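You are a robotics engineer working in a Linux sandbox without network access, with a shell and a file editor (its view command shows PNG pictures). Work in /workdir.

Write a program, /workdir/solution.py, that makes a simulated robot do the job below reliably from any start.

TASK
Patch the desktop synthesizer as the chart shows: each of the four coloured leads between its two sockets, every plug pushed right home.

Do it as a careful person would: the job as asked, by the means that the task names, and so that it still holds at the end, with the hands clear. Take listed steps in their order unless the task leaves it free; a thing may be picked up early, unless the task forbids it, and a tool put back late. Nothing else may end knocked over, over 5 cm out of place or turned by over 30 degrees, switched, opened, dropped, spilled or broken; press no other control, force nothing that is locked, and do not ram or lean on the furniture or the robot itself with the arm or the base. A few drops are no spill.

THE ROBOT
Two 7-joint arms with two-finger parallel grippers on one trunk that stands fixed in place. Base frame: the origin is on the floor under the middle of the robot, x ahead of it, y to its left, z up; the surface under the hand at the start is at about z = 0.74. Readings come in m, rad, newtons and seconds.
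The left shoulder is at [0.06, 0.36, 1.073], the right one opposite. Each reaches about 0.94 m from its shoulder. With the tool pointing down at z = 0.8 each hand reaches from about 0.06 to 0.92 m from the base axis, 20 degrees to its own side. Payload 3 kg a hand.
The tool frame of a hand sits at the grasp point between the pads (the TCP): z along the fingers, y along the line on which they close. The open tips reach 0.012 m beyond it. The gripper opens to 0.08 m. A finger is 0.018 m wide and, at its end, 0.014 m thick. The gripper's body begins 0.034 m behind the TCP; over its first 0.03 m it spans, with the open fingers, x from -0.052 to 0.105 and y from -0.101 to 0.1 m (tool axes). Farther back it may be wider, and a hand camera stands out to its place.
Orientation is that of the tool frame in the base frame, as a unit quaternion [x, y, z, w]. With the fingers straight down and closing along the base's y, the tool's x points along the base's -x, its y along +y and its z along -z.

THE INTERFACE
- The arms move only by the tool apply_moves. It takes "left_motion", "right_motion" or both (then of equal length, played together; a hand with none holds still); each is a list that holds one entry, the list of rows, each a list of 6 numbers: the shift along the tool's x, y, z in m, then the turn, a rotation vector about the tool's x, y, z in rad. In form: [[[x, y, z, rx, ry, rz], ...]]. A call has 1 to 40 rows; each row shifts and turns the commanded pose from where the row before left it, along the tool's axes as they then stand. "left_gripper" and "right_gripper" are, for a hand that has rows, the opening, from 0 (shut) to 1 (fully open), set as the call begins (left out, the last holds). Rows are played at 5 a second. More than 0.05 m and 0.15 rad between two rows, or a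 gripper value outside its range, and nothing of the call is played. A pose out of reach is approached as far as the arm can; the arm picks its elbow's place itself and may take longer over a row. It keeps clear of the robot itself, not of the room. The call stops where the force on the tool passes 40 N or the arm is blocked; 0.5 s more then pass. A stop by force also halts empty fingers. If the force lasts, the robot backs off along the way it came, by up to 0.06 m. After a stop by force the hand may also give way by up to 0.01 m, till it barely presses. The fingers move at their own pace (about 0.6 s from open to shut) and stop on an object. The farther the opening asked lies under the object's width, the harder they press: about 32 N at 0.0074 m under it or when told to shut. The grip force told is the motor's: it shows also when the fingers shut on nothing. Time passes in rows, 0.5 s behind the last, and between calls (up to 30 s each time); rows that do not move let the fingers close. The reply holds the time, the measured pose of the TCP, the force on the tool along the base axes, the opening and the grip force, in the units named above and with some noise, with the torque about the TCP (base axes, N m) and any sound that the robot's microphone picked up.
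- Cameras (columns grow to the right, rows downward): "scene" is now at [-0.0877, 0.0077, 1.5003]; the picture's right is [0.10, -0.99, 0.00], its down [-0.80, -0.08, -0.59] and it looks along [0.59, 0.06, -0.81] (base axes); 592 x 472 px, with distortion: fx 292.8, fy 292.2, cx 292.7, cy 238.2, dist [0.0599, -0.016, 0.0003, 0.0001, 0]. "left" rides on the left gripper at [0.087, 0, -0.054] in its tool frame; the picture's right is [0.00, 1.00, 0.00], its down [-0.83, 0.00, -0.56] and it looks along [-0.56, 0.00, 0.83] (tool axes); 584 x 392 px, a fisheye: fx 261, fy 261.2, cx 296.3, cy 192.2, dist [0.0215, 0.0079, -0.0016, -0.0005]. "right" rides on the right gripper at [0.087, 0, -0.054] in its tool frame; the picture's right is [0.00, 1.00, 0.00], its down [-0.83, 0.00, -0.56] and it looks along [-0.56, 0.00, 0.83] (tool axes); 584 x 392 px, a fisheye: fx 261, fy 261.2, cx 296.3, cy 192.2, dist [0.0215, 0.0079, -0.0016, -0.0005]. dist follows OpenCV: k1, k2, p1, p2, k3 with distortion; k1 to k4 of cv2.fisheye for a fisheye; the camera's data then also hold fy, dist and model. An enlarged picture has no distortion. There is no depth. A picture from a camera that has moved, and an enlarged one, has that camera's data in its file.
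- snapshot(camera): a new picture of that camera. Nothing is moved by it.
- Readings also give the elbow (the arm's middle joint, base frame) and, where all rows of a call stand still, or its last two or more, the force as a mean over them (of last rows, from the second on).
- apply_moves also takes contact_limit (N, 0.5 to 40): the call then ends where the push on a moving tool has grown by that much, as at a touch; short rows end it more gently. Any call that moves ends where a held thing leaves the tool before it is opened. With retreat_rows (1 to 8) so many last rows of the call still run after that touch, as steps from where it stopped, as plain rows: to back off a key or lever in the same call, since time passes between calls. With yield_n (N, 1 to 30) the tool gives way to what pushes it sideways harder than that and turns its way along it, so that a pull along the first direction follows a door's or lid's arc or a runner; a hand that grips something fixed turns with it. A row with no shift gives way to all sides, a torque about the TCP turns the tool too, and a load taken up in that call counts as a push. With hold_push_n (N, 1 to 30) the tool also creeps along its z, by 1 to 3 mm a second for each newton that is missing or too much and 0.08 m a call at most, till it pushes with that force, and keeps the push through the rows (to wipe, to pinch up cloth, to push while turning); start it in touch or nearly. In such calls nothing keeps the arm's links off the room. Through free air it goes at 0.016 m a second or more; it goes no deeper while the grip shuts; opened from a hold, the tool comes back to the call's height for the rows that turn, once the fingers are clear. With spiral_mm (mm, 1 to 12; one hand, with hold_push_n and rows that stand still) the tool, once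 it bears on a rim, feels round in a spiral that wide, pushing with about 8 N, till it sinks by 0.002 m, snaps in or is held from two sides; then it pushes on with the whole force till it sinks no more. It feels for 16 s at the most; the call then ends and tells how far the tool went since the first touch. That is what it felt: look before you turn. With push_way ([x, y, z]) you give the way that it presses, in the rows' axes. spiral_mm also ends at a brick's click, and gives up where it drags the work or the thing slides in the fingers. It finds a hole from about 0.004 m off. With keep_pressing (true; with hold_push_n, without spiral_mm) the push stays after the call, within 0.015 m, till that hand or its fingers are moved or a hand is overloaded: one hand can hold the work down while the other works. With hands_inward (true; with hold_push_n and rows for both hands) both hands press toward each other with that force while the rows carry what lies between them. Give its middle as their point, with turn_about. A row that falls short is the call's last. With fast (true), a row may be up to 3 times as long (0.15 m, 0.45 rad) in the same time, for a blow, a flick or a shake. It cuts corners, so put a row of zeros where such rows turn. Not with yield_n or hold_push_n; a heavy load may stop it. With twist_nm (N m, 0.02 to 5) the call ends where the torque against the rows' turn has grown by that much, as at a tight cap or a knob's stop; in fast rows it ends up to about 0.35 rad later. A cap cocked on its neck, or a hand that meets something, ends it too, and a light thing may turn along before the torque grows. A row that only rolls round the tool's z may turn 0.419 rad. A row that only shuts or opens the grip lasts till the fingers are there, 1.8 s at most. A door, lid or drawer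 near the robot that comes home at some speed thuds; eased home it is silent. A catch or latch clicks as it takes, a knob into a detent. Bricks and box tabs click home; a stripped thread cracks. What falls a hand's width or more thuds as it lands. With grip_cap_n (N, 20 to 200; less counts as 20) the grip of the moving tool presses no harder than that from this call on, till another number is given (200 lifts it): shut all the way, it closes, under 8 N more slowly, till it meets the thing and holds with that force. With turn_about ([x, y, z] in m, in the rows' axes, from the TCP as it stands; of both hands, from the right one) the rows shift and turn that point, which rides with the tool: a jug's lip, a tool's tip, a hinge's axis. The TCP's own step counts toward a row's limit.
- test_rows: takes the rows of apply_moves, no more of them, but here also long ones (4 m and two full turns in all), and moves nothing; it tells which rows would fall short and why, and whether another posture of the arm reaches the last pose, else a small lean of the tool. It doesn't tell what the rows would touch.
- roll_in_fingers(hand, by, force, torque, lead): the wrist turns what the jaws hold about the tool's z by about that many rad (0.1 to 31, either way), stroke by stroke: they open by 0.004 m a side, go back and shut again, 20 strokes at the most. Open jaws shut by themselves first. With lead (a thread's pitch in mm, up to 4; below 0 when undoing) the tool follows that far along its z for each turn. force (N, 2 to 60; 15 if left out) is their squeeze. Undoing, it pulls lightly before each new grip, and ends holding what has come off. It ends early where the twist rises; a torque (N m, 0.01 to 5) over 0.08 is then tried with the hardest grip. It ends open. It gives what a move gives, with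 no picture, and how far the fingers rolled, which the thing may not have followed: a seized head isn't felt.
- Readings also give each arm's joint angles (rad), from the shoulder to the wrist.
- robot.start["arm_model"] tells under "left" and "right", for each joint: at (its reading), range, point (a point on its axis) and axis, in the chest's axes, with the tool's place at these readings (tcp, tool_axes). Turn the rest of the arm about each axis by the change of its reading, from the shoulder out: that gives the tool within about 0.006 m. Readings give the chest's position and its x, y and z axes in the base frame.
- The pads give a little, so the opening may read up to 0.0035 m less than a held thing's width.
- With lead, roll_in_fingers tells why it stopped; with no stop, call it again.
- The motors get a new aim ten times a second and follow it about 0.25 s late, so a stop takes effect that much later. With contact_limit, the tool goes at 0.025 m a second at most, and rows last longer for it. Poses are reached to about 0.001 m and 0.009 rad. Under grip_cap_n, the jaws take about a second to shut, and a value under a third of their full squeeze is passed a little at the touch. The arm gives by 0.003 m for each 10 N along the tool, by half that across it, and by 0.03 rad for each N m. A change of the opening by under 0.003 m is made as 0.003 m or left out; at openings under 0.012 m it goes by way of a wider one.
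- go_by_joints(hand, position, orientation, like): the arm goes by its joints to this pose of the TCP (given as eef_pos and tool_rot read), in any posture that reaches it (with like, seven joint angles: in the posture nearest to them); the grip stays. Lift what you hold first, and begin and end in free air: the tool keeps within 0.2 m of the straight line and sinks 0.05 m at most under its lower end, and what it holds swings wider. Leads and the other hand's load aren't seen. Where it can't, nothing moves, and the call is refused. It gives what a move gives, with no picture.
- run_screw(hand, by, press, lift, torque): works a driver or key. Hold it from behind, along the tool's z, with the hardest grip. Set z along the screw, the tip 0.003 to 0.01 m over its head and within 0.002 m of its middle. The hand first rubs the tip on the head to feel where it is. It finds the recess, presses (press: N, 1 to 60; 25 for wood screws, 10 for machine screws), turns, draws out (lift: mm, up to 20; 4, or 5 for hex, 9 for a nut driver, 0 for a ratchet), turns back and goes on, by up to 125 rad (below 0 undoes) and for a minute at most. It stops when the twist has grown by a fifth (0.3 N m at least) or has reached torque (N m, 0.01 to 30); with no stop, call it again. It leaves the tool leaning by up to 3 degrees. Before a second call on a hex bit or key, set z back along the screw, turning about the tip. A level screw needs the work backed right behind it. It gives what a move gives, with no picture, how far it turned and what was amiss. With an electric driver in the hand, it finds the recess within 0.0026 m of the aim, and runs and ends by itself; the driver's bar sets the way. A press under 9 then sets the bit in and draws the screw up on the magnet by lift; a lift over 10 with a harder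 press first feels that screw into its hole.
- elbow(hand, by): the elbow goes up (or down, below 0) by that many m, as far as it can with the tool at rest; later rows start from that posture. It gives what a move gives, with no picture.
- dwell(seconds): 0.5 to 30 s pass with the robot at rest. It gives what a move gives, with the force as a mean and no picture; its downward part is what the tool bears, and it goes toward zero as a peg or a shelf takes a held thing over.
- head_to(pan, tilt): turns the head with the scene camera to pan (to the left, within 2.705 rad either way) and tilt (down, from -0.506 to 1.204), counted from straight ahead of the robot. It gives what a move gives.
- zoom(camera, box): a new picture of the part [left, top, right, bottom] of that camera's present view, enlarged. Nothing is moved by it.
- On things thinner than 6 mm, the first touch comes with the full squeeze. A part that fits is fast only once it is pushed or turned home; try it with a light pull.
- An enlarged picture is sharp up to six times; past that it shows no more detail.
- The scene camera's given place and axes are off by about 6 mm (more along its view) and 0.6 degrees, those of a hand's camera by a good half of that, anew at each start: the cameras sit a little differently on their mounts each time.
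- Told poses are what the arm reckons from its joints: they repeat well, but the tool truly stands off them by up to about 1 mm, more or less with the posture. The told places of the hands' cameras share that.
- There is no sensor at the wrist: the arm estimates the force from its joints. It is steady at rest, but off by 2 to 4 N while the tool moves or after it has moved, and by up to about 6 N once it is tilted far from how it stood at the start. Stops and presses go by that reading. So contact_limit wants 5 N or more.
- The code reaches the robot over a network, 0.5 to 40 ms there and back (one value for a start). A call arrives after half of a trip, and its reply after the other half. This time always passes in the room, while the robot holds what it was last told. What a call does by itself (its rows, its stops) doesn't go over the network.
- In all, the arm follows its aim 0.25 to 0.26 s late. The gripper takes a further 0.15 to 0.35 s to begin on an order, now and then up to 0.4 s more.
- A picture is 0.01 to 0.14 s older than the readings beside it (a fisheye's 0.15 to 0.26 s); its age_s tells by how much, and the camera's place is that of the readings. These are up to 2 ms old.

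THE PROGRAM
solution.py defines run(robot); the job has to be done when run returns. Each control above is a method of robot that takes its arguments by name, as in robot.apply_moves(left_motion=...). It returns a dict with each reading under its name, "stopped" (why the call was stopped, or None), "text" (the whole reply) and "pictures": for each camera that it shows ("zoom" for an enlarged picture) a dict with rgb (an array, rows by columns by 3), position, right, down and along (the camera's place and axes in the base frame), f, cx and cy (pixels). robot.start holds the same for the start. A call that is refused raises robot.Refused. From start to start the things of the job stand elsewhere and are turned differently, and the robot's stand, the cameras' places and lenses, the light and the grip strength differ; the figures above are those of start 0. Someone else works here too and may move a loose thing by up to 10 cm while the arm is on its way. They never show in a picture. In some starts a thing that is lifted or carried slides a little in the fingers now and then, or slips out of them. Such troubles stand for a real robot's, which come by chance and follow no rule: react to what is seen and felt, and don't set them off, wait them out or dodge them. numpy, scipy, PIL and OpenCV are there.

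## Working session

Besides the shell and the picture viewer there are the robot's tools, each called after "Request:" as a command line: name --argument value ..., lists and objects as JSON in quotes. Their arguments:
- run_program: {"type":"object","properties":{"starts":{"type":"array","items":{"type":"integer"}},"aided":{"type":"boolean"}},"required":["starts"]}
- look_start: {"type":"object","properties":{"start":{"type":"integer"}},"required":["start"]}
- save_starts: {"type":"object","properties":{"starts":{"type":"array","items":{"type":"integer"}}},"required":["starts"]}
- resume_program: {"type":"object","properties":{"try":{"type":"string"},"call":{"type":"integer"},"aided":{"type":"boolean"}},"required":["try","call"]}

Start 0 reads:
time: 0.0
left_eef_pos: [0.4562, 0.2836, 1.0194]
left_tool_rot: [0.0, 1.0, 0.0, 0.0]
left_ft_force: [0.0, 0.0, 0.0]
left_ft_torque: [0.0, 0.0, 0.0]
left_finger_gap: 0.0801
left_grasp_force: 0.0
left_joint angles: [0.084, -0.375, 0.105, 2.604, 0.049, 0.911, 0.152]
left_elbow: [0.0201, 0.3551, 1.397]
right_eef_pos: [0.6699, -0.1959, 1.059]
right_tool_rot: [0.001, 1.0, 0.0, 0.001]
right_ft_force: [0.0, 0.0, 0.0]
right_ft_torque: [0.0, 0.0, 0.0]
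right_finger_gap: 0.0801
right_grasp_force: 0.0
right_joint angles: [0.194, 0.262, 0.079, 1.754, -0.023, 1.126, 0.279]
right_elbow: [0.2169, -0.3226, 1.357]
chest position: [0.0, -0.0, 1.073]
chest axes: [[1.0, -0.0004, 0.0], [0.0004, 1.0, 0.0], [0.0, 0.0, 1.0]]
head pan, tilt: [0.099, 0.941]
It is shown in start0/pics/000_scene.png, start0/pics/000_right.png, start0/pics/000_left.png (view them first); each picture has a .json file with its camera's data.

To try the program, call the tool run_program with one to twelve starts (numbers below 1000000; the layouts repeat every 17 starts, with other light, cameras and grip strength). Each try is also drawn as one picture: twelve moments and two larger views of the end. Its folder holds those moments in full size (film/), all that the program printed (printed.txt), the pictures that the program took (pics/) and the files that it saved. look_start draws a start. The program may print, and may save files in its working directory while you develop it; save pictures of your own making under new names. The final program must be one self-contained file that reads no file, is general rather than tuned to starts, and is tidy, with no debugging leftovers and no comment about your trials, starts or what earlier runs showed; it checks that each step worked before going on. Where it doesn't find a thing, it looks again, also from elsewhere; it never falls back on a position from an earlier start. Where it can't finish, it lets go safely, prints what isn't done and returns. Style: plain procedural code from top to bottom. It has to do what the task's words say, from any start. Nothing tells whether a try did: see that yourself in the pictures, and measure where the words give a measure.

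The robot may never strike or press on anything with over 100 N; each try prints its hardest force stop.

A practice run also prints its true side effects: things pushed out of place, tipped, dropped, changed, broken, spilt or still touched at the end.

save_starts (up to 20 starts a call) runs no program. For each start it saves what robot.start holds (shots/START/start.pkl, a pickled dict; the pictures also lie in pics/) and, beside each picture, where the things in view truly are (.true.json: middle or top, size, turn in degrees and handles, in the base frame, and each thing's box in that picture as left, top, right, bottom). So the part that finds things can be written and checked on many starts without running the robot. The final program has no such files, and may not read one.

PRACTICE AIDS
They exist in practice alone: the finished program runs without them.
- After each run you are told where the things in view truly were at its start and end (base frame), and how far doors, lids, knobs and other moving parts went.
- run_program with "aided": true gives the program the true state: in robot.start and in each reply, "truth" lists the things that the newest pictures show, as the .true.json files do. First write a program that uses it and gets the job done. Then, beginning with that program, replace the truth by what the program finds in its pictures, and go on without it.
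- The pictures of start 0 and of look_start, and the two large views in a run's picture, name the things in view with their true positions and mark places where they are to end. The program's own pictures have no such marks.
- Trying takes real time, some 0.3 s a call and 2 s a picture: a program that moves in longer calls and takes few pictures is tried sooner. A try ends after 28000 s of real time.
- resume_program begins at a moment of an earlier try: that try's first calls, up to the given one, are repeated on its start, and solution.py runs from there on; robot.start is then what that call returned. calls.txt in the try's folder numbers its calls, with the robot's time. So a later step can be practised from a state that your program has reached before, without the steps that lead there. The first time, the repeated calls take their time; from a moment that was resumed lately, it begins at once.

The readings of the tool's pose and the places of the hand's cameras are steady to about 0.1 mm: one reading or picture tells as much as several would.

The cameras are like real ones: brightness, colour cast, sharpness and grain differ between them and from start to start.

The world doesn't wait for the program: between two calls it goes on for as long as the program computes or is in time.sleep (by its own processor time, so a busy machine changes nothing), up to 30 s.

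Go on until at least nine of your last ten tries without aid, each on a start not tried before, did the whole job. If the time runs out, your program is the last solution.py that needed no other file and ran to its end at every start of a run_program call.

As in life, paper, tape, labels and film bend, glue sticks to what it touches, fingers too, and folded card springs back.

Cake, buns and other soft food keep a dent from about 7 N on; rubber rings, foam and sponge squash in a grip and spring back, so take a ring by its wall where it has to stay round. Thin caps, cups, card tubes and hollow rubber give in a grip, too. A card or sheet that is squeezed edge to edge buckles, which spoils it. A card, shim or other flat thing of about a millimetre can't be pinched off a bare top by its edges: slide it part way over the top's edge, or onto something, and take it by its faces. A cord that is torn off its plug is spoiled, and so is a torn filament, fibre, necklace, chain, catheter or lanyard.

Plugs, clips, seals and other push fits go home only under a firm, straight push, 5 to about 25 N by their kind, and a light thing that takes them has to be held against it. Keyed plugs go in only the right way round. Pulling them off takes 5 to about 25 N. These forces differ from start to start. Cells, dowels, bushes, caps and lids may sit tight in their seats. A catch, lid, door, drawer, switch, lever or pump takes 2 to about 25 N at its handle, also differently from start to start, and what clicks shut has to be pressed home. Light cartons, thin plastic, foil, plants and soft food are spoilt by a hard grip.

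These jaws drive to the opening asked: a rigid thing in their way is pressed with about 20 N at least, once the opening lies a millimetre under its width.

```bash
cd /workdir; ls -laR . | head -50; cat start0/pics/*.json; nproc; python3 -c "import cv2, scipy, numpy; print(cv2.__version__, scipy.__version__, numpy.__version__)"
```

```text
.:
total 16
drwxr-xr-x  4 agent agent 4096 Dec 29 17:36 .
drwxr-xr-x 22 root  root  4096 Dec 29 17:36 ..
drwxr-xr-x  2 agent agent 4096 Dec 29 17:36 pics
drwxr-xr-x  3 agent agent 4096 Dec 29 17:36 start0

./pics:
total 8
drwxr-xr-x 2 agent agent 4096 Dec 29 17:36 .
drwxr-xr-x 4 agent agent 4096 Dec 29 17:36 ..

./start0:
total 12
drwxr-xr-x 3 agent agent 4096 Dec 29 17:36 .
drwxr-xr-x 4 agent agent 4096 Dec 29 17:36 ..
drwxr-xr-x 2 agent agent 4096 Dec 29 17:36 pics

./start0/pics:
total 1136
drwxr-xr-x 2 agent agent   4096 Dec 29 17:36 .
drwxr-xr-x 3 agent agent   4096 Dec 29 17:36 ..
-rw-r--r-- 1 agent agent    268 Jan  1  1970 000_left.json
-rw-r--r-- 1 agent agent 338052 Jan  1  1970 000_left.png
-rw-r--r-- 1 agent agent    269 Jan  1  1970 000_right.json
-rw-r--r-- 1 agent agent 358849 Jan  1  1970 000_right.png
-rw-r--r-- 1 agent agent    273 Jan  1  1970 000_scene.json
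-rw-r--r-- 1 agent agent 440201 Jan  1  1970 000_scene.png
{"position": [0.3698, 0.2825, 1.0724], "right": [0.0009, 1.0, 0.0006], "down": [0.8266, -0.001, 0.5628], "along": [0.5628, 0.0, -0.8266], "f": 261.0, "cx": 296.3, "cy": 192.2, "fy": 261.2, "dist": [0.0215, 0.0079, -0.0016, -0.0005], "model": "fisheye", "age_s": 0.214}{"position": [0.5826, -0.1954, 1.1126], "right": [0.0008, 1.0, 0.0006], "down": [0.8258, -0.001, 0.5639], "along": [0.5639, 0.0, -0.8258], "f": 261.0, "cx": 296.3, "cy": 192.2, "fy": 261.2, "dist": [0.0215, 0.0079, -0.0016, -0.0005], "model": "fisheye", "age_s": 0.192}{"position": [-0.0877, 0.0077, 1.5003], "right": [0.0997, -0.995, 0.0], "down": [-0.8041, -0.0806, -0.589], "along": [0.586, 0.0587, -0.8082], "f": 292.8, "cx": 292.7, "cy": 238.2, "fy": 292.2, "dist": [0.0599, -0.016, 0.0003, 0.0001, 0], "model": "radial", "age_s": 0.043}2
4.12.0 1.16.1 2.3.5
```

View /workdir/start0/pics/000_scene.png

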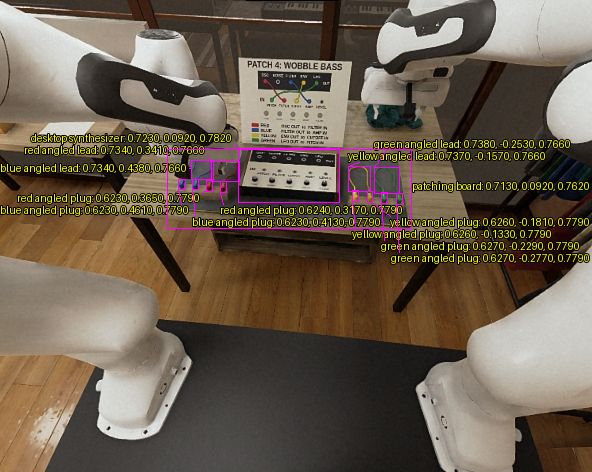

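View /workdir/start0/pics/000_right.png

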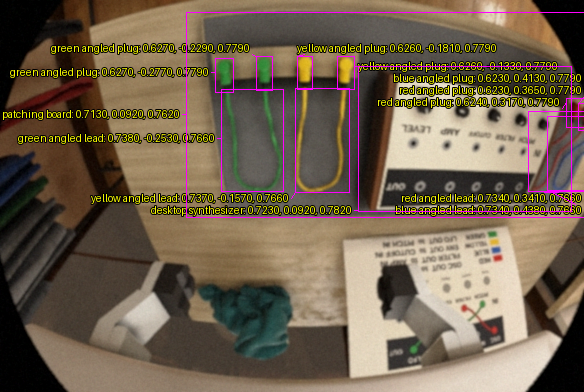

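View /workdir/start0/pics/000_left.png

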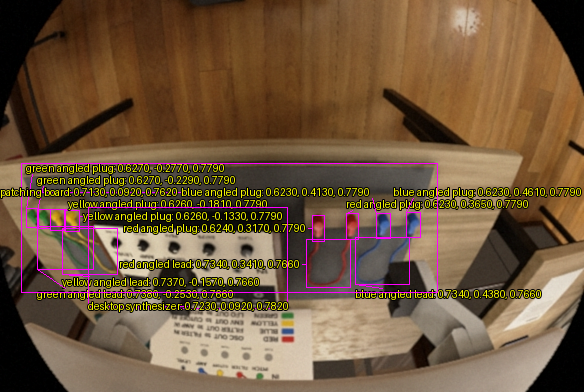

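Request:
save_starts --starts '[0,1,2,3,4,5,6,7,8,9,10,11,12,13,14,15,16]'

```text
shots/0: start.pkl, pics/000_scene.true.json, pics/000_right.true.json, pics/000_left.true.json
shots/1: start.pkl, pics/000_scene.true.json, pics/000_right.true.json, pics/000_left.true.json
shots/2: start.pkl, pics/000_scene.true.json, pics/000_right.true.json, pics/000_left.true.json
shots/3: start.pkl, pics/000_scene.true.json, pics/000_right.true.json, pics/000_left.true.json
shots/4: start.pkl, pics/000_scene.true.json, pics/000_right.true.json, pics/000_left.true.json
shots/5: start.pkl, pics/000_scene.true.json, pics/000_right.true.json, pics/000_left.true.json
shots/6: start.pkl, pics/000_scene.true.json, pics/000_right.true.json, pics/000_left.true.json
shots/7: start.pkl, pics/000_scene.true.json, pics/000_right.true.json, pics/000_left.true.json
shots/8: start.pkl, pics/000_scene.true.json, pics/000_right.true.json, pics/000_left.true.json
shots/9: start.pkl, pics/000_scene.true.json, pics/000_right.true.json, pics/000_left.true.json
shots/10: start.pkl, pics/000_scene.true.json, pics/000_right.true.json, pics/000_left.true.json
shots/11: start.pkl, pics/000_scene.true.json, pics/000_right.true.json, pics/000_left.true.json
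shots/12: start.pkl, pics/000_scene.true.json, pics/000_right.true.json, pics/000_left.true.json
shots/13: start.pkl, pics/000_scene.true.json, pics/000_right.true.json, pics/000_left.true.json
shots/14: start.pkl, pics/000_scene.true.json, pics/000_right.true.json, pics/000_left.true.json
shots/15: start.pkl, pics/000_scene.true.json, pics/000_right.true.json, pics/000_left.true.json
shots/16: start.pkl, pics/000_scene.true.json, pics/000_right.true.json, pics/000_left.true.json
```

Request:
look_start --start 1

```text
time: 0.0
left_eef_pos: [0.4367, 0.3077, 1.082]
left_tool_rot: [0.0, 1.0, 0.0, 0.0]
left_ft_force: [0.0, 0.0, 0.0]
left_ft_torque: [0.0, 0.0, 0.0]
left_finger_gap: 0.08
left_grasp_force: 0.0
left_joint angles: [0.068, -0.529, 0.063, 2.564, 0.035, 1.107, 0.106]
left_elbow: [-0.0279, 0.3611, 1.3869]
right_eef_pos: [0.6024, -0.1269, 1.0767]
right_tool_rot: [0.0, 1.0, 0.0, 0.0]
right_ft_force: [0.0, 0.0, 0.0]
right_ft_torque: [0.0, 0.0, 0.0]
right_finger_gap: 0.08
right_grasp_force: 0.0
right_joint angles: [0.318, 0.124, 0.093, 1.897, -0.012, 1.121, 0.415]
right_elbow: [0.172, -0.315, 1.376]
chest position: [-0.0001, -0.0003, 1.073]
chest axes: [[1.0, -0.0004, 0.0], [0.0004, 1.0, 0.0], [0.0, 0.0, 1.0]]
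head pan, tilt: [0.119, 0.677]
pictures: runs/002_start1/pics/000_scene.png, runs/002_start1/pics/000_right.png, runs/002_start1/pics/000_left.png
```

```bash
cd /workdir; ls -R shots/0 runs; cat shots/0/pics/000_scene.true.json; echo; python3 -c "
import pickle
s=pickle.load(open('shots/0/start.pkl','rb'))
for k,v in s.items():
    if k=='pictures':
        for c,p in v.items():
            print(c,{a:(b if a!='rgb' else b.shape) for a,b in p.items()})
    else: print(k,repr(v))
"
```

```text
runs:
002_start1

runs/002_start1:
pics

runs/002_start1/pics:
000_left.json
000_left.png
000_right.json
000_right.png
000_scene.json
000_scene.png

shots/0:
pics
start.pkl

shots/0/pics:
000_left.json
000_left.png
000_left.true.json
000_right.json
000_right.png
000_right.true.json
000_scene.json
000_scene.png
000_scene.true.json
{"time_s": 0.0, "things": [{"name": "red angled lead", "centre": [0.734, 0.341, 0.766], "corners": [[0.641, 0.317, 0.795], [0.811, 0.316, 0.753], [0.804, 0.369, 0.753], [0.641, 0.365, 0.795]], "top_z": 0.796, "box": [211, 161, 239, 181]}, {"name": "red angled plug", "centre": [0.623, 0.365, 0.779], "size": [0.016, 0.039, 0.048], "yaw": -90.0, "tilt": 0, "foot_top_z": [0.755, 0.803], "box": [206, 180, 212, 191]}, {"name": "red angled plug", "centre": [0.624, 0.317, 0.779], "size": [0.016, 0.039, 0.048], "yaw": -90.0, "tilt": 0, "foot_top_z": [0.755, 0.803], "box": [220, 181, 226, 192]}, {"name": "blue angled lead", "centre": [0.734, 0.438, 0.766], "corners": [[0.641, 0.413, 0.795], [0.807, 0.415, 0.753], [0.806, 0.468, 0.753], [0.64, 0.461, 0.795]], "top_z": 0.796, "box": [191, 160, 213, 179]}, {"name": "blue angled plug", "centre": [0.623, 0.461, 0.779], "size": [0.016, 0.039, 0.048], "yaw": -90.0, "tilt": 0, "foot_top_z": [0.755, 0.803], "box": [178, 179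, 185, 189]}, {"name": "blue angled plug", "centre": [0.623, 0.413, 0.779], "size": [0.016, 0.039, 0.048], "yaw": -90.0, "tilt": 0, "foot_top_z": [0.755, 0.803], "box": [192, 179, 198, 189]}, {"name": "yellow angled lead", "centre": [0.737, -0.157, 0.766], "corners": [[0.644, -0.181, 0.795], [0.813, -0.182, 0.753], [0.807, -0.13, 0.753], [0.644, -0.133, 0.795]], "top_z": 0.796, "box": [348, 166, 370, 191]}, {"name": "yellow angled plug", "centre": [0.626, -0.133, 0.779], "size": [0.016, 0.039, 0.048], "yaw": -90.0, "tilt": 0, "foot_top_z": [0.755, 0.803], "box": [352, 190, 358, 201]}, {"name": "yellow angled plug", "centre": [0.626, -0.181, 0.779], "size": [0.016, 0.039, 0.048], "yaw": -90.0, "tilt": 0, "foot_top_z": [0.755, 0.803], "box": [367, 191, 372, 202]}, {"name": "green angled lead", "centre": [0.738, -0.253, 0.766], "corners": [[0.809, -0.281, 0.753], [0.814, -0.233, 0.753], [0.644, -0.229, 0.795], [0.644, -0.277, 0.795]], "top_z": 0.796, "box": [374, 167, 399, 193]}, {"name": "green angled plug", "centre": [0.627, -0.229, 0.779], "size": [0.016, 0.039, 0.048], "yaw": -90.0, "tilt": 0, "foot_top_z": [0.755, 0.803], "box": [381, 192, 387, 203]}, {"name": "green angled plug", "centre": [0.627, -0.277, 0.779], "size": [0.016, 0.039, 0.048], "yaw": -90.0, "tilt": 0, "foot_top_z": [0.755, 0.803], "box": [396, 193, 402, 204]}, {"name": "desktop synthesizer", "centre": [0.723, 0.092, 0.782], "size": [0.344, 0.204, 0.063], "yaw": -90.0, "tilt": 0, "foot_top_z": [0.751, 0.814], "box": [238, 148, 339, 202]}, {"name": "patching board", "centre": [0.713, 0.092, 0.762], "size": [0.82, 0.34, 0.045], "yaw": -90.0, "tilt": 0, "foot_top_z": [0.74, 0.785], "box": [167, 149, 411, 228]}]}
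stopped None
text 'time: 0.0\nleft_eef_pos: [0.4562, 0.2836, 1.0194]\nleft_tool_rot: [0.0, 1.0, 0.0, 0.0]\nleft_ft_force: [0.0, 0.0, 0.0]\nleft_ft_torque: [0.0, 0.0, 0.0]\nleft_finger_gap: 0.0801\nleft_grasp_force: 0.0\nleft_joint angles: [0.084, -0.375, 0.105, 2.604, 0.049, 0.911, 0.152]\nleft_elbow: [0.0201, 0.3551, 1.397]\nright_eef_pos: [0.6699, -0.1959, 1.059]\nright_tool_rot: [0.001, 1.0, 0.0, 0.001]\nright_ft_force: [0.0, 0.0, 0.0]\nright_ft_torque: [0.0, 0.0, 0.0]\nright_finger_gap: 0.0801\nright_grasp_force: 0.0\nright_joint angles: [0.194, 0.262, 0.079, 1.754, -0.023, 1.126, 0.279]\nright_elbow: [0.2169, -0.3226, 1.357]\nchest position: [0.0, -0.0, 1.073]\nchest axes: [[1.0, -0.0004, 0.0], [0.0004, 1.0, 0.0], [0.0, 0.0, 1.0]]\nhead pan, tilt: [0.099, 0.941]'
time 0.0
left_eef_pos [0.4562, 0.2836, 1.0194]
left_tool_rot [0.0, 1.0, 0.0, 0.0]
left_ft_force [0.0, 0.0, 0.0]
left_ft_torque [0.0, 0.0, 0.0]
left_finger_gap 0.0801
left_grasp_force 0.0
left_joint angles [0.084, -0.375, 0.105, 2.604, 0.049, 0.911, 0.152]
left_elbow [0.0201, 0.3551, 1.397]
right_eef_pos [0.6699, -0.1959, 1.059]
right_tool_rot [0.001, 1.0, 0.0, 0.001]
right_ft_force [0.0, 0.0, 0.0]
right_ft_torque [0.0, 0.0, 0.0]
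right_finger_gap 0.0801
right_grasp_force 0.0
right_joint angles [0.194, 0.262, 0.079, 1.754, -0.023, 1.126, 0.279]
right_elbow [0.2169, -0.3226, 1.357]
chest position [0.0, -0.0, 1.073]
chest axes [[1.0, -0.0004, 0.0], [0.0004, 1.0, 0.0], [0.0, 0.0, 1.0]]
head pan, tilt [0.099, 0.941]
scene {'position': array([-0.0877,  0.0077,  1.5003]), 'right': array([ 0.0997, -0.995 ,  0.    ]), 'down': array([-0.8041, -0.0806, -0.589 ]), 'along': array([ 0.586 ,  0.0587, -0.8082]), 'f': 292.8, 'cx': 292.7, 'cy': 238.2, 'fy': 292.2, 'dist': array([ 0.0599, -0.016 ,  0.0003,  0.0001,  0.    ]), 'model': 'radial', 'age_s': 0.043, 'rgb': (472, 592, 3)}
right {'position': array([ 0.5826, -0.1954,  1.1126]), 'right': array([8.e-04, 1.e+00, 6.e-04]), 'down': array([ 0.8258, -0.001 ,  0.5639]), 'along': array([ 0.5639,  0.    , -0.8258]), 'f': 261.0, 'cx': 296.3, 'cy': 192.2, 'fy': 261.2, 'dist': array([ 0.0215,  0.0079, -0.0016, -0.0005]), 'model': 'fisheye', 'age_s': 0.192, 'rgb': (392, 584, 3)}
left {'position': array([0.3698, 0.2825, 1.0724]), 'right': array([9.e-04, 1.e+00, 6.e-04]), 'down': array([ 0.8266, -0.001 ,  0.5628]), 'along': array([ 0.5628,  0.    , -0.8266]), 'f': 261.0, 'cx': 296.3, 'cy': 192.2, 'fy': 261.2, 'dist': array([ 0.0215,  0.0079, -0.0016, -0.0005]), 'model': 'fisheye', 'age_s': 0.214, 'rgb': (392, 584, 3)}
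arm_model {'left': {'at': [0.08412, -0.37455, 0.10489, 2.6049, 0.04869, 0.91019, 0.15167], 'range': [[-2.86234, 2.86234], [-1.72788, 1.72788], [-2.86234, 2.86234], [0.10472, 3.03687], [-2.86234, 2.86234], [-0.57596, 3.12414], [-3.64774, 2.07694]], 'point': [[0.06, 0.36, 0.0], [0.06, 0.36, 0.0], [-0.0552, 0.3697, 0.2941], [0.0202, 0.3547, 0.3241], [0.3692, 0.2971, 0.1535], [0.3692, 0.2971, 0.1535], [0.4562, 0.2838, 0.0464]], 'axis': [[0.0, 0.0, -1.0], [0.0841, 0.9965, 0.0], [0.3645, -0.0308, -0.9307], [0.1807, 0.9828, 0.0383], [-0.7803, 0.1196, 0.6138], [0.1514, 0.9885, -0.0002], [0.0003, 0.0001, 1.0]], 'slides': [False, False, False, False, False, False, False], 'tcp': [0.4562, 0.2838, -0.0536], 'tool_axes': [[-1.0, 0.0003, 0.0003], [0.0003, 1.0, -0.0001], [-0.0003, -0.0001, -1.0]]}, 'right': {'at': [0.19303, 0.26197, 0.07784, 1.75458, -0.02269, 1.12486, 0.27855], 'range': [[-2.86234, 2.86234], [-1.72788, 1.72788], [-2.86234, 2.86234], [0.10472, 3.03687], [-2.86234, 2.86234], [-0.57596, 3.12414], [-3.64774, 2.07694]], 'point': [[0.06, -0.36, 0.0], [0.06, -0.36, 0.0], [0.1403, -0.3443, 0.3052], [0.217, -0.3228, 0.2839], [0.585, -0.2198, 0.1931], [0.585, -0.2198, 0.1931], [0.6698, -0.1957, 0.0862]], 'axis': [[0.0, 0.0, 1.0], [-0.1918, 0.9814, 0.0], [0.2541, 0.0497, 0.9659], [-0.2648, 0.9641, 0.0201], [0.8681, 0.2474, -0.4304], [-0.2743, 0.9617, -0.0003], [0.001, 0.0, -1.0]], 'slides': [False, False, False, False, False, False, False], 'tcp': [0.6699, -0.1957, -0.0138], 'tool_axes': [[-1.0, 0.0008, -0.001], [0.0008, 1.0, 0.0], [0.001, 0.0, -1.0]]}}
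```

View /workdir/runs/002_start1/pics/000_scene.png

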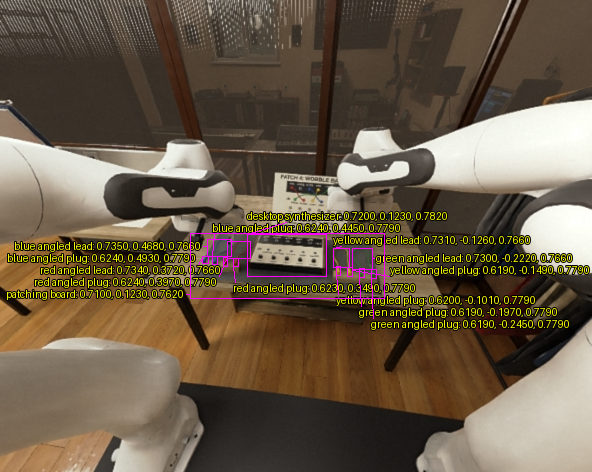

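```bash
cd /workdir; cat > tab.py <<'E'
import json,pickle,numpy as np,cv2
ims=[]
for s in range(17):
    T={}
    for c in ['scene','left','right']:
        for t in json.load(open(f'shots/{s}/pics/000_{c}.true.json'))['things']:
            T[(t['name'],tuple(t['centre']))]=t
    st=pickle.load(open(f'shots/{s}/start.pkl','rb'))
    print('---',s,st['left_eef_pos'],st['right_eef_pos'],st['chest position'],st['head pan, tilt'],st['pictures']['scene']['position'],st['pictures']['scene']['rgb'].shape,st['pictures']['left']['rgb'].shape, st['pictures']['left']['f'])
    for k,t in T.items():
        if 'lead' in t['name']: continue
        print('  ',t['name'],t['centre'],t.get('size'),t.get('yaw'),t.get('foot_top_z'))
    im=st['pictures']['scene']['rgb']
    b=[t['box'] for t in json.load(open(f'shots/{s}/pics/000_scene.true.json'))['things'] if 'board' in t['name']][0]
    cx,cy=(b[0]+b[2])//2,(b[1]+b[3])//2
    c=cv2.getRectSubPix(im,(300,200),(cx,cy-40))
    c=cv2.resize(c,None,fx=1.6,fy=1.6,interpolation=cv2.INTER_CUBIC); cv2.putText(c,str(s),(5,20),0,0.7,(255,255,0),2)
    ims.append(c)
ims+= [ims[0]*0]*3
cv2.imwrite('m.png',np.vstack([np.hstack(ims[i*4:i*4+4]) for i in range(5)])[...,::-1])
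E
python3 tab.py
```

```text
--- 0 [0.4562, 0.2836, 1.0194] [0.6699, -0.1959, 1.059] [0.0, -0.0, 1.073] [0.099, 0.941] [-0.0877  0.0077  1.5003] (472, 592, 3) (392, 584, 3) 261.0
   red angled plug [0.623, 0.365, 0.779] [0.016, 0.039, 0.048] -90.0 [0.755, 0.803]
   red angled plug [0.624, 0.317, 0.779] [0.016, 0.039, 0.048] -90.0 [0.755, 0.803]
   blue angled plug [0.623, 0.461, 0.779] [0.016, 0.039, 0.048] -90.0 [0.755, 0.803]
   blue angled plug [0.623, 0.413, 0.779] [0.016, 0.039, 0.048] -90.0 [0.755, 0.803]
   yellow angled plug [0.626, -0.133, 0.779] [0.016, 0.039, 0.048] -90.0 [0.755, 0.803]
   yellow angled plug [0.626, -0.181, 0.779] [0.016, 0.039, 0.048] -90.0 [0.755, 0.803]
   green angled plug [0.627, -0.229, 0.779] [0.016, 0.039, 0.048] -90.0 [0.755, 0.803]
   green angled plug [0.627, -0.277, 0.779] [0.016, 0.039, 0.048] -90.0 [0.755, 0.803]
   desktop synthesizer [0.723, 0.092, 0.782] [0.344, 0.204, 0.063] -90.0 [0.751, 0.814]
   patching board [0.713, 0.092, 0.762] [0.82, 0.34, 0.045] -90.0 [0.74, 0.785]
--- 1 [0.4367, 0.3077, 1.082] [0.6024, -0.1269, 1.0767] [-0.0001, -0.0003, 1.073] [0.119, 0.677] [-0.0743  0.0108  1.5225] (472, 592, 3) (392, 584, 3) 261.0
   red angled plug [0.624, 0.397, 0.779] [0.016, 0.039, 0.048] -90.0 [0.755, 0.803]
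   red angled plug [0.623, 0.349, 0.779] [0.016, 0.039, 0.048] -90.0 [0.755, 0.803]
   blue angled plug [0.624, 0.493, 0.779] [0.016, 0.039, 0.048] -90.0 [0.755, 0.803]
   blue angled plug [0.624, 0.445, 0.779] [0.016, 0.039, 0.048] -90.0 [0.755, 0.803]
   yellow angled plug [0.62, -0.101, 0.779] [0.016, 0.039, 0.048] -90.0 [0.755, 0.803]
   yellow angled plug [0.619, -0.149, 0.779] [0.016, 0.039, 0.048] -90.0 [0.755, 0.803]
   green angled plug [0.619, -0.197, 0.779] [0.016, 0.039, 0.048] -90.0 [0.755, 0.803]
   green angled plug [0.619, -0.245, 0.779] [0.016, 0.039, 0.048] -90.0 [0.755, 0.803]
   desktop synthesizer [0.72, 0.123, 0.782] [0.344, 0.204, 0.063] -90.0 [0.751, 0.814]
   patching board [0.71, 0.123, 0.762] [0.82, 0.34, 0.045] -90.0 [0.74, 0.785]
--- 2 [0.6111, 0.1023, 1.0821] [0.4525, -0.3218, 1.1003] [-0.0, 0.0, 1.0729] [-0.223, 0.857] [-0.0844 -0.0181  1.5069] (472, 592, 3) (392, 584, 3) 261.0
   red angled plug [0.625, 0.169, 0.779] [0.016, 0.039, 0.048] -91.0 [0.755, 0.803]
   red angled plug [0.625, 0.121, 0.779] [0.016, 0.039, 0.048] -90.0 [0.755, 0.803]
   blue angled plug [0.626, 0.265, 0.779] [0.016, 0.039, 0.048] -90.0 [0.755, 0.803]
   blue angled plug [0.625, 0.217, 0.779] [0.016, 0.039, 0.048] -90.0 [0.755, 0.803]
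   yellow angled plug [0.621, -0.329, 0.779] [0.016, 0.039, 0.048] -91.0 [0.755, 0.803]
   yellow angled plug [0.62, -0.377, 0.779] [0.016, 0.039, 0.048] -90.0 [0.755, 0.803]
   green angled plug [0.62, -0.425, 0.779] [0.016, 0.039, 0.048] -91.0 [0.755, 0.803]
   green angled plug [0.62, -0.473, 0.779] [0.016, 0.039, 0.048] -90.0 [0.755, 0.803]
   desktop synthesizer [0.721, -0.105, 0.782] [0.344, 0.204, 0.063] -90.0 [0.751, 0.814]
   patching board [0.711, -0.105, 0.762] [0.82, 0.34, 0.045] -90.0 [0.74, 0.785]
--- 3 [0.5875, 0.3355, 1.0639] [0.569, -0.1513, 1.0766] [-0.0001, -0.0001, 1.0732] [0.117, 0.778] [-0.0788  0.01    1.5135] (472, 592, 3) (392, 584, 3) 261.0
   red angled plug [0.632, 0.338, 0.779] [0.016, 0.039, 0.048] -90.0 [0.755, 0.803]
   red angled plug [0.632, 0.29, 0.779] [0.016, 0.039, 0.048] -90.0 [0.755, 0.803]
   blue angled plug [0.633, 0.434, 0.779] [0.016, 0.039, 0.048] -90.0 [0.755, 0.803]
   blue angled plug [0.632, 0.386, 0.779] [0.016, 0.039, 0.048] -90.0 [0.755, 0.803]
   yellow angled plug [0.63, -0.16, 0.779] [0.016, 0.039, 0.048] -90.0 [0.755, 0.803]
   yellow angled plug [0.63, -0.208, 0.779] [0.016, 0.039, 0.048] -90.0 [0.755, 0.803]
   green angled plug [0.63, -0.256, 0.779] [0.016, 0.039, 0.048] -90.0 [0.755, 0.803]
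   green angled plug [0.63, -0.304, 0.779] [0.016, 0.039, 0.048] -90.0 [0.755, 0.803]
   desktop synthesizer [0.73, 0.065, 0.782] [0.344, 0.204, 0.063] -90.0 [0.751, 0.814]
   patching board [0.72, 0.065, 0.762] [0.82, 0.34, 0.045] -90.0 [0.74, 0.785]
--- 4 [0.5458, 0.3023, 1.1005] [0.6492, -0.1678, 1.0837] [0.0001, 0.0, 1.073] [0.07, 0.801] [-0.0796  0.006   1.5116] (472, 592, 3) (392, 584, 3) 261.0
   red angled plug [0.637, 0.334, 0.779] [0.016, 0.039, 0.048] -91.0 [0.755, 0.803]
   red angled plug [0.636, 0.286, 0.779] [0.016, 0.039, 0.048] -91.0 [0.755, 0.803]
   blue angled plug [0.639, 0.43, 0.779] [0.016, 0.039, 0.048] -91.0 [0.755, 0.803]
   blue angled plug [0.638, 0.382, 0.779] [0.016, 0.039, 0.048] -91.0 [0.755, 0.803]
   yellow angled plug [0.625, -0.164, 0.779] [0.016, 0.039, 0.048] -91.0 [0.755, 0.803]
   yellow angled plug [0.623, -0.212, 0.779] [0.016, 0.039, 0.048] -91.0 [0.755, 0.803]
   green angled plug [0.622, -0.26, 0.779] [0.016, 0.039, 0.048] -91.0 [0.755, 0.803]
   green angled plug [0.621, -0.308, 0.779] [0.016, 0.039, 0.048] -91.0 [0.755, 0.803]
   desktop synthesizer [0.729, 0.058, 0.782] [0.344, 0.204, 0.063] -91.0 [0.751, 0.814]
   patching board [0.719, 0.059, 0.762] [0.82, 0.34, 0.045] -91.0 [0.74, 0.785]
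--- 5 [0.575, 0.2289, 1.107] [0.5298, -0.1847, 1.0314] [0.0001, -0.0001, 1.073] [0.049, 0.75] [-0.077   0.0043  1.5159] (472, 592, 3) (392, 584, 3) 261.0
   red angled plug [0.635, 0.287, 0.779] [0.016, 0.039, 0.048] -91.0 [0.755, 0.803]
   red angled plug [0.634, 0.239, 0.779] [0.016, 0.039, 0.048] -91.0 [0.755, 0.803]
   blue angled plug [0.637, 0.382, 0.779] [0.016, 0.039, 0.048] -91.0 [0.755, 0.803]
   blue angled plug [0.636, 0.335, 0.779] [0.016, 0.039, 0.048] -91.0 [0.755, 0.803]
   yellow angled plug [0.627, -0.211, 0.779] [0.016, 0.039, 0.048] -91.0 [0.755, 0.803]
   yellow angled plug [0.626, -0.259, 0.779] [0.016, 0.039, 0.048] -91.0 [0.755, 0.803]
   green angled plug [0.625, -0.307, 0.779] [0.016, 0.039, 0.048] -91.0 [0.755, 0.803]
   green angled plug [0.625, -0.355, 0.779] [0.016, 0.039, 0.048] -91.0 [0.755, 0.803]
   desktop synthesizer [0.729, 0.012, 0.782] [0.344, 0.204, 0.063] -91.0 [0.751, 0.814]
   patching board [0.719, 0.012, 0.762] [0.82, 0.34, 0.045] -91.0 [0.74, 0.785]
--- 6 [0.6119, 0.1733, 1.1158] [0.5524, -0.3453, 1.0449] [0.0001, -0.0001, 1.0728] [-0.119, 0.771] [-0.0784 -0.0101  1.5141] (472, 592, 3) (392, 584, 3) 261.0
   red angled plug [0.625, 0.207, 0.779] [0.016, 0.039, 0.048] -90.0 [0.755, 0.803]
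   red angled plug [0.626, 0.159, 0.779] [0.016, 0.039, 0.048] -90.0 [0.755, 0.803]
   blue angled plug [0.625, 0.303, 0.779] [0.016, 0.039, 0.048] -90.0 [0.755, 0.803]
   blue angled plug [0.625, 0.255, 0.779] [0.016, 0.039, 0.048] -90.0 [0.755, 0.803]
   yellow angled plug [0.627, -0.291, 0.779] [0.016, 0.039, 0.048] -90.0 [0.755, 0.803]
   yellow angled plug [0.627, -0.339, 0.779] [0.016, 0.039, 0.048] -90.0 [0.755, 0.803]
   green angled plug [0.627, -0.387, 0.779] [0.016, 0.039, 0.048] -90.0 [0.755, 0.803]
   green angled plug [0.627, -0.435, 0.779] [0.016, 0.039, 0.048] -90.0 [0.755, 0.803]
   desktop synthesizer [0.725, -0.066, 0.782] [0.344, 0.204, 0.063] -90.0 [0.751, 0.814]
   patching board [0.715, -0.066, 0.762] [0.82, 0.34, 0.045] -90.0 [0.74, 0.785]
--- 7 [0.591, 0.2403, 1.0399] [0.6425, -0.2423, 1.1051] [0.0, 0.0001, 1.0731] [0.084, 0.775] [-0.0783  0.0072  1.5138] (472, 592, 3) (392, 584, 3) 261.0
   red angled plug [0.636, 0.312, 0.779] [0.016, 0.039, 0.048] -91.0 [0.755, 0.803]
   red angled plug [0.635, 0.264, 0.779] [0.016, 0.039, 0.048] -91.0 [0.755, 0.803]
   blue angled plug [0.638, 0.408, 0.779] [0.016, 0.039, 0.048] -91.0 [0.755, 0.803]
   blue angled plug [0.637, 0.36, 0.779] [0.016, 0.039, 0.048] -91.0 [0.755, 0.803]
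   yellow angled plug [0.626, -0.186, 0.779] [0.016, 0.039, 0.048] -91.0 [0.755, 0.803]
   yellow angled plug [0.625, -0.234, 0.779] [0.016, 0.039, 0.048] -91.0 [0.755, 0.803]
   green angled plug [0.625, -0.282, 0.779] [0.016, 0.039, 0.048] -91.0 [0.755, 0.803]
   green angled plug [0.624, -0.33, 0.779] [0.016, 0.039, 0.048] -91.0 [0.755, 0.803]
   desktop synthesizer [0.729, 0.037, 0.782] [0.344, 0.204, 0.063] -91.0 [0.751, 0.814]
   patching board [0.719, 0.037, 0.762] [0.82, 0.34, 0.045] -91.0 [0.74, 0.785]
--- 8 [0.631, 0.239, 1.0622] [0.5881, -0.1521, 1.1067] [0.0, 0.0001, 1.0728] [0.086, 0.757] [-0.0775  0.0074  1.5152] (472, 592, 3) (392, 584, 3) 261.0
   red angled plug [0.622, 0.31, 0.779] [0.016, 0.039, 0.048] -89.0 [0.755, 0.803]
   red angled plug [0.623, 0.262, 0.779] [0.016, 0.039, 0.048] -89.0 [0.755, 0.803]
   blue angled plug [0.621, 0.406, 0.779] [0.016, 0.039, 0.048] -89.0 [0.755, 0.803]
   blue angled plug [0.622, 0.358, 0.779] [0.016, 0.039, 0.048] -89.0 [0.755, 0.803]
   yellow angled plug [0.638, -0.171, 0.759] [0.016, 0.039, 0.048] 94.0 [0.751, 0.768]
   yellow angled plug [0.633, -0.236, 0.779] [0.016, 0.039, 0.048] -89.0 [0.755, 0.803]
   green angled plug [0.634, -0.284, 0.779] [0.016, 0.039, 0.048] -89.0 [0.755, 0.803]
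   green angled plug [0.635, -0.332, 0.779] [0.016, 0.039, 0.048] -89.0 [0.755, 0.803]
   desktop synthesizer [0.726, 0.039, 0.782] [0.344, 0.204, 0.063] -89.0 [0.751, 0.814]
   patching board [0.716, 0.038, 0.762] [0.82, 0.34, 0.045] -89.0 [0.74, 0.785]
--- 9 [0.4904, 0.2203, 1.0786] [0.5927, -0.1561, 1.0988] [0.0001, 0.0001, 1.0731] [0.12, 0.778] [-0.0788  0.0104  1.5135] (472, 592, 3) (392, 584, 3) 261.0
   red angled plug [0.618, 0.35, 0.779] [0.016, 0.039, 0.048] -90.0 [0.755, 0.803]
   red angled plug [0.618, 0.302, 0.779] [0.016, 0.039, 0.048] -90.0 [0.755, 0.803]
   blue angled plug [0.617, 0.446, 0.779] [0.016, 0.039, 0.048] -90.0 [0.755, 0.803]
   blue angled plug [0.617, 0.398, 0.779] [0.016, 0.039, 0.048] -90.0 [0.755, 0.803]
   yellow angled plug [0.621, -0.148, 0.779] [0.016, 0.039, 0.048] -90.0 [0.755, 0.803]
   yellow angled plug [0.621, -0.196, 0.779] [0.016, 0.039, 0.048] -90.0 [0.755, 0.803]
   green angled plug [0.621, -0.244, 0.779] [0.016, 0.039, 0.048] -90.0 [0.755, 0.803]
   green angled plug [0.621, -0.292, 0.779] [0.016, 0.039, 0.048] -90.0 [0.755, 0.803]
   desktop synthesizer [0.718, 0.077, 0.782] [0.344, 0.204, 0.063] -90.0 [0.751, 0.814]
   patching board [0.708, 0.077, 0.762] [0.82, 0.34, 0.045] -90.0 [0.74, 0.785]
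--- 10 [0.4621, 0.2518, 1.0171] [0.5289, -0.1762, 1.0208] [0.0, -0.0, 1.073] [0.0, 0.75] [-0.0769 -0.      1.5159] (472, 592, 3) (392, 584, 3) 261.0
   red angled plug [0.632, 0.313, 0.779] [0.016, 0.039, 0.048] -90.0 [0.755, 0.803]
   red angled plug [0.632, 0.265, 0.779] [0.016, 0.039, 0.048] -90.0 [0.755, 0.803]
   blue angled plug [0.632, 0.409, 0.779] [0.016, 0.039, 0.048] -90.0 [0.755, 0.803]
   blue angled plug [0.632, 0.361, 0.779] [0.016, 0.039, 0.048] -90.0 [0.755, 0.803]
   yellow angled plug [0.631, -0.185, 0.779] [0.016, 0.039, 0.048] -90.0 [0.755, 0.803]
   yellow angled plug [0.631, -0.233, 0.779] [0.016, 0.039, 0.048] -90.0 [0.755, 0.803]
   green angled plug [0.631, -0.281, 0.779] [0.016, 0.039, 0.048] -90.0 [0.755, 0.803]
   green angled plug [0.631, -0.329, 0.779] [0.016, 0.039, 0.048] -90.0 [0.755, 0.803]
   desktop synthesizer [0.73, 0.04, 0.782] [0.344, 0.204, 0.063] -90.0 [0.751, 0.814]
   patching board [0.72, 0.04, 0.762] [0.82, 0.34, 0.045] -90.0 [0.74, 0.785]
--- 11 [0.6498, 0.2023, 1.0978] [0.4709, -0.2383, 1.0695] [0.0001, 0.0001, 1.0731] [-0.087, 0.752] [-0.0773 -0.0076  1.5157] (472, 592, 3) (392, 584, 3) 261.0
   red angled plug [0.628, 0.17, 0.779] [0.016, 0.039, 0.048] -90.0 [0.755, 0.803]
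   red angled plug [0.628, 0.122, 0.779] [0.016, 0.039, 0.048] -90.0 [0.755, 0.803]
   blue angled plug [0.628, 0.266, 0.779] [0.016, 0.039, 0.048] -90.0 [0.755, 0.803]
   blue angled plug [0.628, 0.218, 0.779] [0.016, 0.039, 0.048] -90.0 [0.755, 0.803]
   yellow angled plug [0.629, -0.328, 0.779] [0.016, 0.039, 0.048] -90.0 [0.755, 0.803]
   yellow angled plug [0.629, -0.376, 0.779] [0.016, 0.039, 0.048] -90.0 [0.755, 0.803]
   green angled plug [0.629, -0.424, 0.779] [0.016, 0.039, 0.048] -90.0 [0.755, 0.803]
   green angled plug [0.629, -0.472, 0.779] [0.016, 0.039, 0.048] -90.0 [0.755, 0.803]
   desktop synthesizer [0.727, -0.103, 0.782] [0.344, 0.204, 0.063] -90.0 [0.751, 0.814]
   patching board [0.717, -0.103, 0.762] [0.82, 0.34, 0.045] -90.0 [0.74, 0.785]
--- 12 [0.4942, 0.1559, 1.0946] [0.6002, -0.33, 1.0844] [0.0001, 0.0, 1.0733] [-0.066, 0.796] [-0.0793 -0.0055  1.512 ] (472, 592, 3) (392, 584, 3) 261.0
   red angled plug [0.636, 0.263, 0.779] [0.016, 0.039, 0.048] -91.0 [0.755, 0.803]
   red angled plug [0.635, 0.215, 0.779] [0.016, 0.039, 0.048] -91.0 [0.755, 0.803]
   blue angled plug [0.637, 0.359, 0.779] [0.016, 0.039, 0.048] -91.0 [0.755, 0.803]
   blue angled plug [0.636, 0.311, 0.779] [0.016, 0.039, 0.048] -91.0 [0.755, 0.803]
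   yellow angled plug [0.629, -0.235, 0.779] [0.016, 0.039, 0.048] -91.0 [0.755, 0.803]
   yellow angled plug [0.628, -0.283, 0.779] [0.016, 0.039, 0.048] -91.0 [0.755, 0.803]
   green angled plug [0.627, -0.331, 0.779] [0.016, 0.039, 0.048] -91.0 [0.755, 0.803]
   green angled plug [0.627, -0.379, 0.779] [0.016, 0.039, 0.048] -91.0 [0.755, 0.803]
   desktop synthesizer [0.73, -0.011, 0.782] [0.344, 0.204, 0.063] -91.0 [0.751, 0.814]
   patching board [0.72, -0.011, 0.762] [0.82, 0.34, 0.045] -91.0 [0.74, 0.785]
--- 13 [0.5241, 0.2358, 1.032] [0.682, -0.135, 1.0747] [-0.0, 0.0001, 1.0731] [0.138, 0.775] [-0.0788  0.0118  1.5138] (472, 592, 3) (392, 584, 3) 261.0
   red angled plug [0.631, 0.363, 0.779] [0.016, 0.039, 0.048] -90.0 [0.755, 0.803]
   red angled plug [0.631, 0.315, 0.779] [0.016, 0.039, 0.048] -90.0 [0.755, 0.803]
   blue angled plug [0.631, 0.459, 0.779] [0.016, 0.039, 0.048] -90.0 [0.755, 0.803]
   blue angled plug [0.631, 0.411, 0.779] [0.016, 0.039, 0.048] -90.0 [0.755, 0.803]
   yellow angled plug [0.631, -0.135, 0.779] [0.016, 0.039, 0.048] -90.0 [0.755, 0.803]
   yellow angled plug [0.631, -0.183, 0.779] [0.016, 0.039, 0.048] -90.0 [0.755, 0.803]
   green angled plug [0.631, -0.231, 0.779] [0.016, 0.039, 0.048] -90.0 [0.755, 0.803]
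   green angled plug [0.631, -0.279, 0.779] [0.016, 0.039, 0.048] -90.0 [0.755, 0.803]
   desktop synthesizer [0.73, 0.09, 0.782] [0.344, 0.204, 0.063] -90.0 [0.751, 0.814]
   patching board [0.72, 0.09, 0.762] [0.82, 0.34, 0.045] -90.0 [0.74, 0.785]
--- 14 [0.553, 0.198, 1.057] [0.5624, -0.2648, 1.0515] [0.0001, 0.0001, 1.0729] [-0.04, 0.778] [-0.0782 -0.0034  1.5136] (472, 592, 3) (392, 584, 3) 261.0
   red angled plug [0.626, 0.201, 0.779] [0.016, 0.039, 0.048] -90.0 [0.755, 0.803]
   red angled plug [0.626, 0.154, 0.779] [0.016, 0.039, 0.048] -90.0 [0.755, 0.803]
   blue angled plug [0.625, 0.297, 0.779] [0.016, 0.039, 0.048] -90.0 [0.755, 0.803]
   blue angled plug [0.625, 0.25, 0.779] [0.016, 0.039, 0.048] -90.0 [0.755, 0.803]
   yellow angled plug [0.638, -0.267, 0.759] [0.016, 0.039, 0.048] 87.0 [0.751, 0.768]
   yellow angled plug [0.629, -0.344, 0.779] [0.016, 0.039, 0.048] -90.0 [0.755, 0.803]
   green angled plug [0.629, -0.392, 0.779] [0.016, 0.039, 0.048] -90.0 [0.755, 0.803]
   green angled plug [0.629, -0.44, 0.779] [0.016, 0.039, 0.048] -90.0 [0.755, 0.803]
   desktop synthesizer [0.726, -0.071, 0.782] [0.344, 0.204, 0.063] -90.0 [0.751, 0.814]
   patching board [0.716, -0.071, 0.762] [0.82, 0.34, 0.045] -90.0 [0.74, 0.785]
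--- 15 [0.6154, 0.3299, 1.0464] [0.6295, -0.2828, 1.0504] [0.0, 0.0, 1.0731] [0.077, 0.756] [-0.0773  0.0067  1.5155] (472, 592, 3) (392, 584, 3) 261.0
   red angled plug [0.631, 0.313, 0.779] [0.016, 0.039, 0.048] -90.0 [0.755, 0.803]
   red angled plug [0.631, 0.265, 0.779] [0.016, 0.039, 0.048] -90.0 [0.755, 0.803]
   blue angled plug [0.631, 0.409, 0.779] [0.016, 0.039, 0.048] -90.0 [0.755, 0.803]
   blue angled plug [0.631, 0.361, 0.779] [0.016, 0.039, 0.048] -90.0 [0.755, 0.803]
   yellow angled plug [0.631, -0.185, 0.779] [0.016, 0.039, 0.048] -90.0 [0.755, 0.803]
   yellow angled plug [0.631, -0.233, 0.779] [0.016, 0.039, 0.048] -90.0 [0.755, 0.803]
   green angled plug [0.631, -0.281, 0.779] [0.016, 0.039, 0.048] -90.0 [0.755, 0.803]
   green angled plug [0.631, -0.329, 0.779] [0.016, 0.039, 0.048] -90.0 [0.755, 0.803]
   desktop synthesizer [0.73, 0.04, 0.782] [0.344, 0.204, 0.063] -90.0 [0.751, 0.814]
   patching board [0.72, 0.04, 0.762] [0.82, 0.34, 0.045] -90.0 [0.74, 0.785]
--- 16 [0.4854, 0.2402, 1.0919] [0.5885, -0.2682, 1.0682] [0.0, -0.0002, 1.0729] [0.04, 0.81] [-0.0799  0.0033  1.5108] (472, 592, 3) (392, 584, 3) 261.0
   red angled plug [0.627, 0.294, 0.779] [0.016, 0.039, 0.048] -89.0 [0.755, 0.803]
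   red angled plug [0.627, 0.246, 0.779] [0.016, 0.039, 0.048] -89.0 [0.755, 0.803]
   blue angled plug [0.626, 0.39, 0.779] [0.016, 0.039, 0.048] -89.0 [0.755, 0.803]
   blue angled plug [0.626, 0.342, 0.779] [0.016, 0.039, 0.048] -89.0 [0.755, 0.803]
   yellow angled plug [0.631, -0.204, 0.779] [0.016, 0.039, 0.048] -89.0 [0.755, 0.803]
   yellow angled plug [0.632, -0.252, 0.779] [0.016, 0.039, 0.048] -89.0 [0.755, 0.803]
   green angled plug [0.632, -0.3, 0.779] [0.016, 0.039, 0.048] -89.0 [0.755, 0.803]
   green angled plug [0.633, -0.348, 0.779] [0.016, 0.039, 0.048] -89.0 [0.755, 0.803]
   desktop synthesizer [0.728, 0.022, 0.782] [0.344, 0.204, 0.063] -89.0 [0.751, 0.814]
   patching board [0.718, 0.022, 0.762] [0.82, 0.34, 0.045] -89.0 [0.74, 0.785]
```

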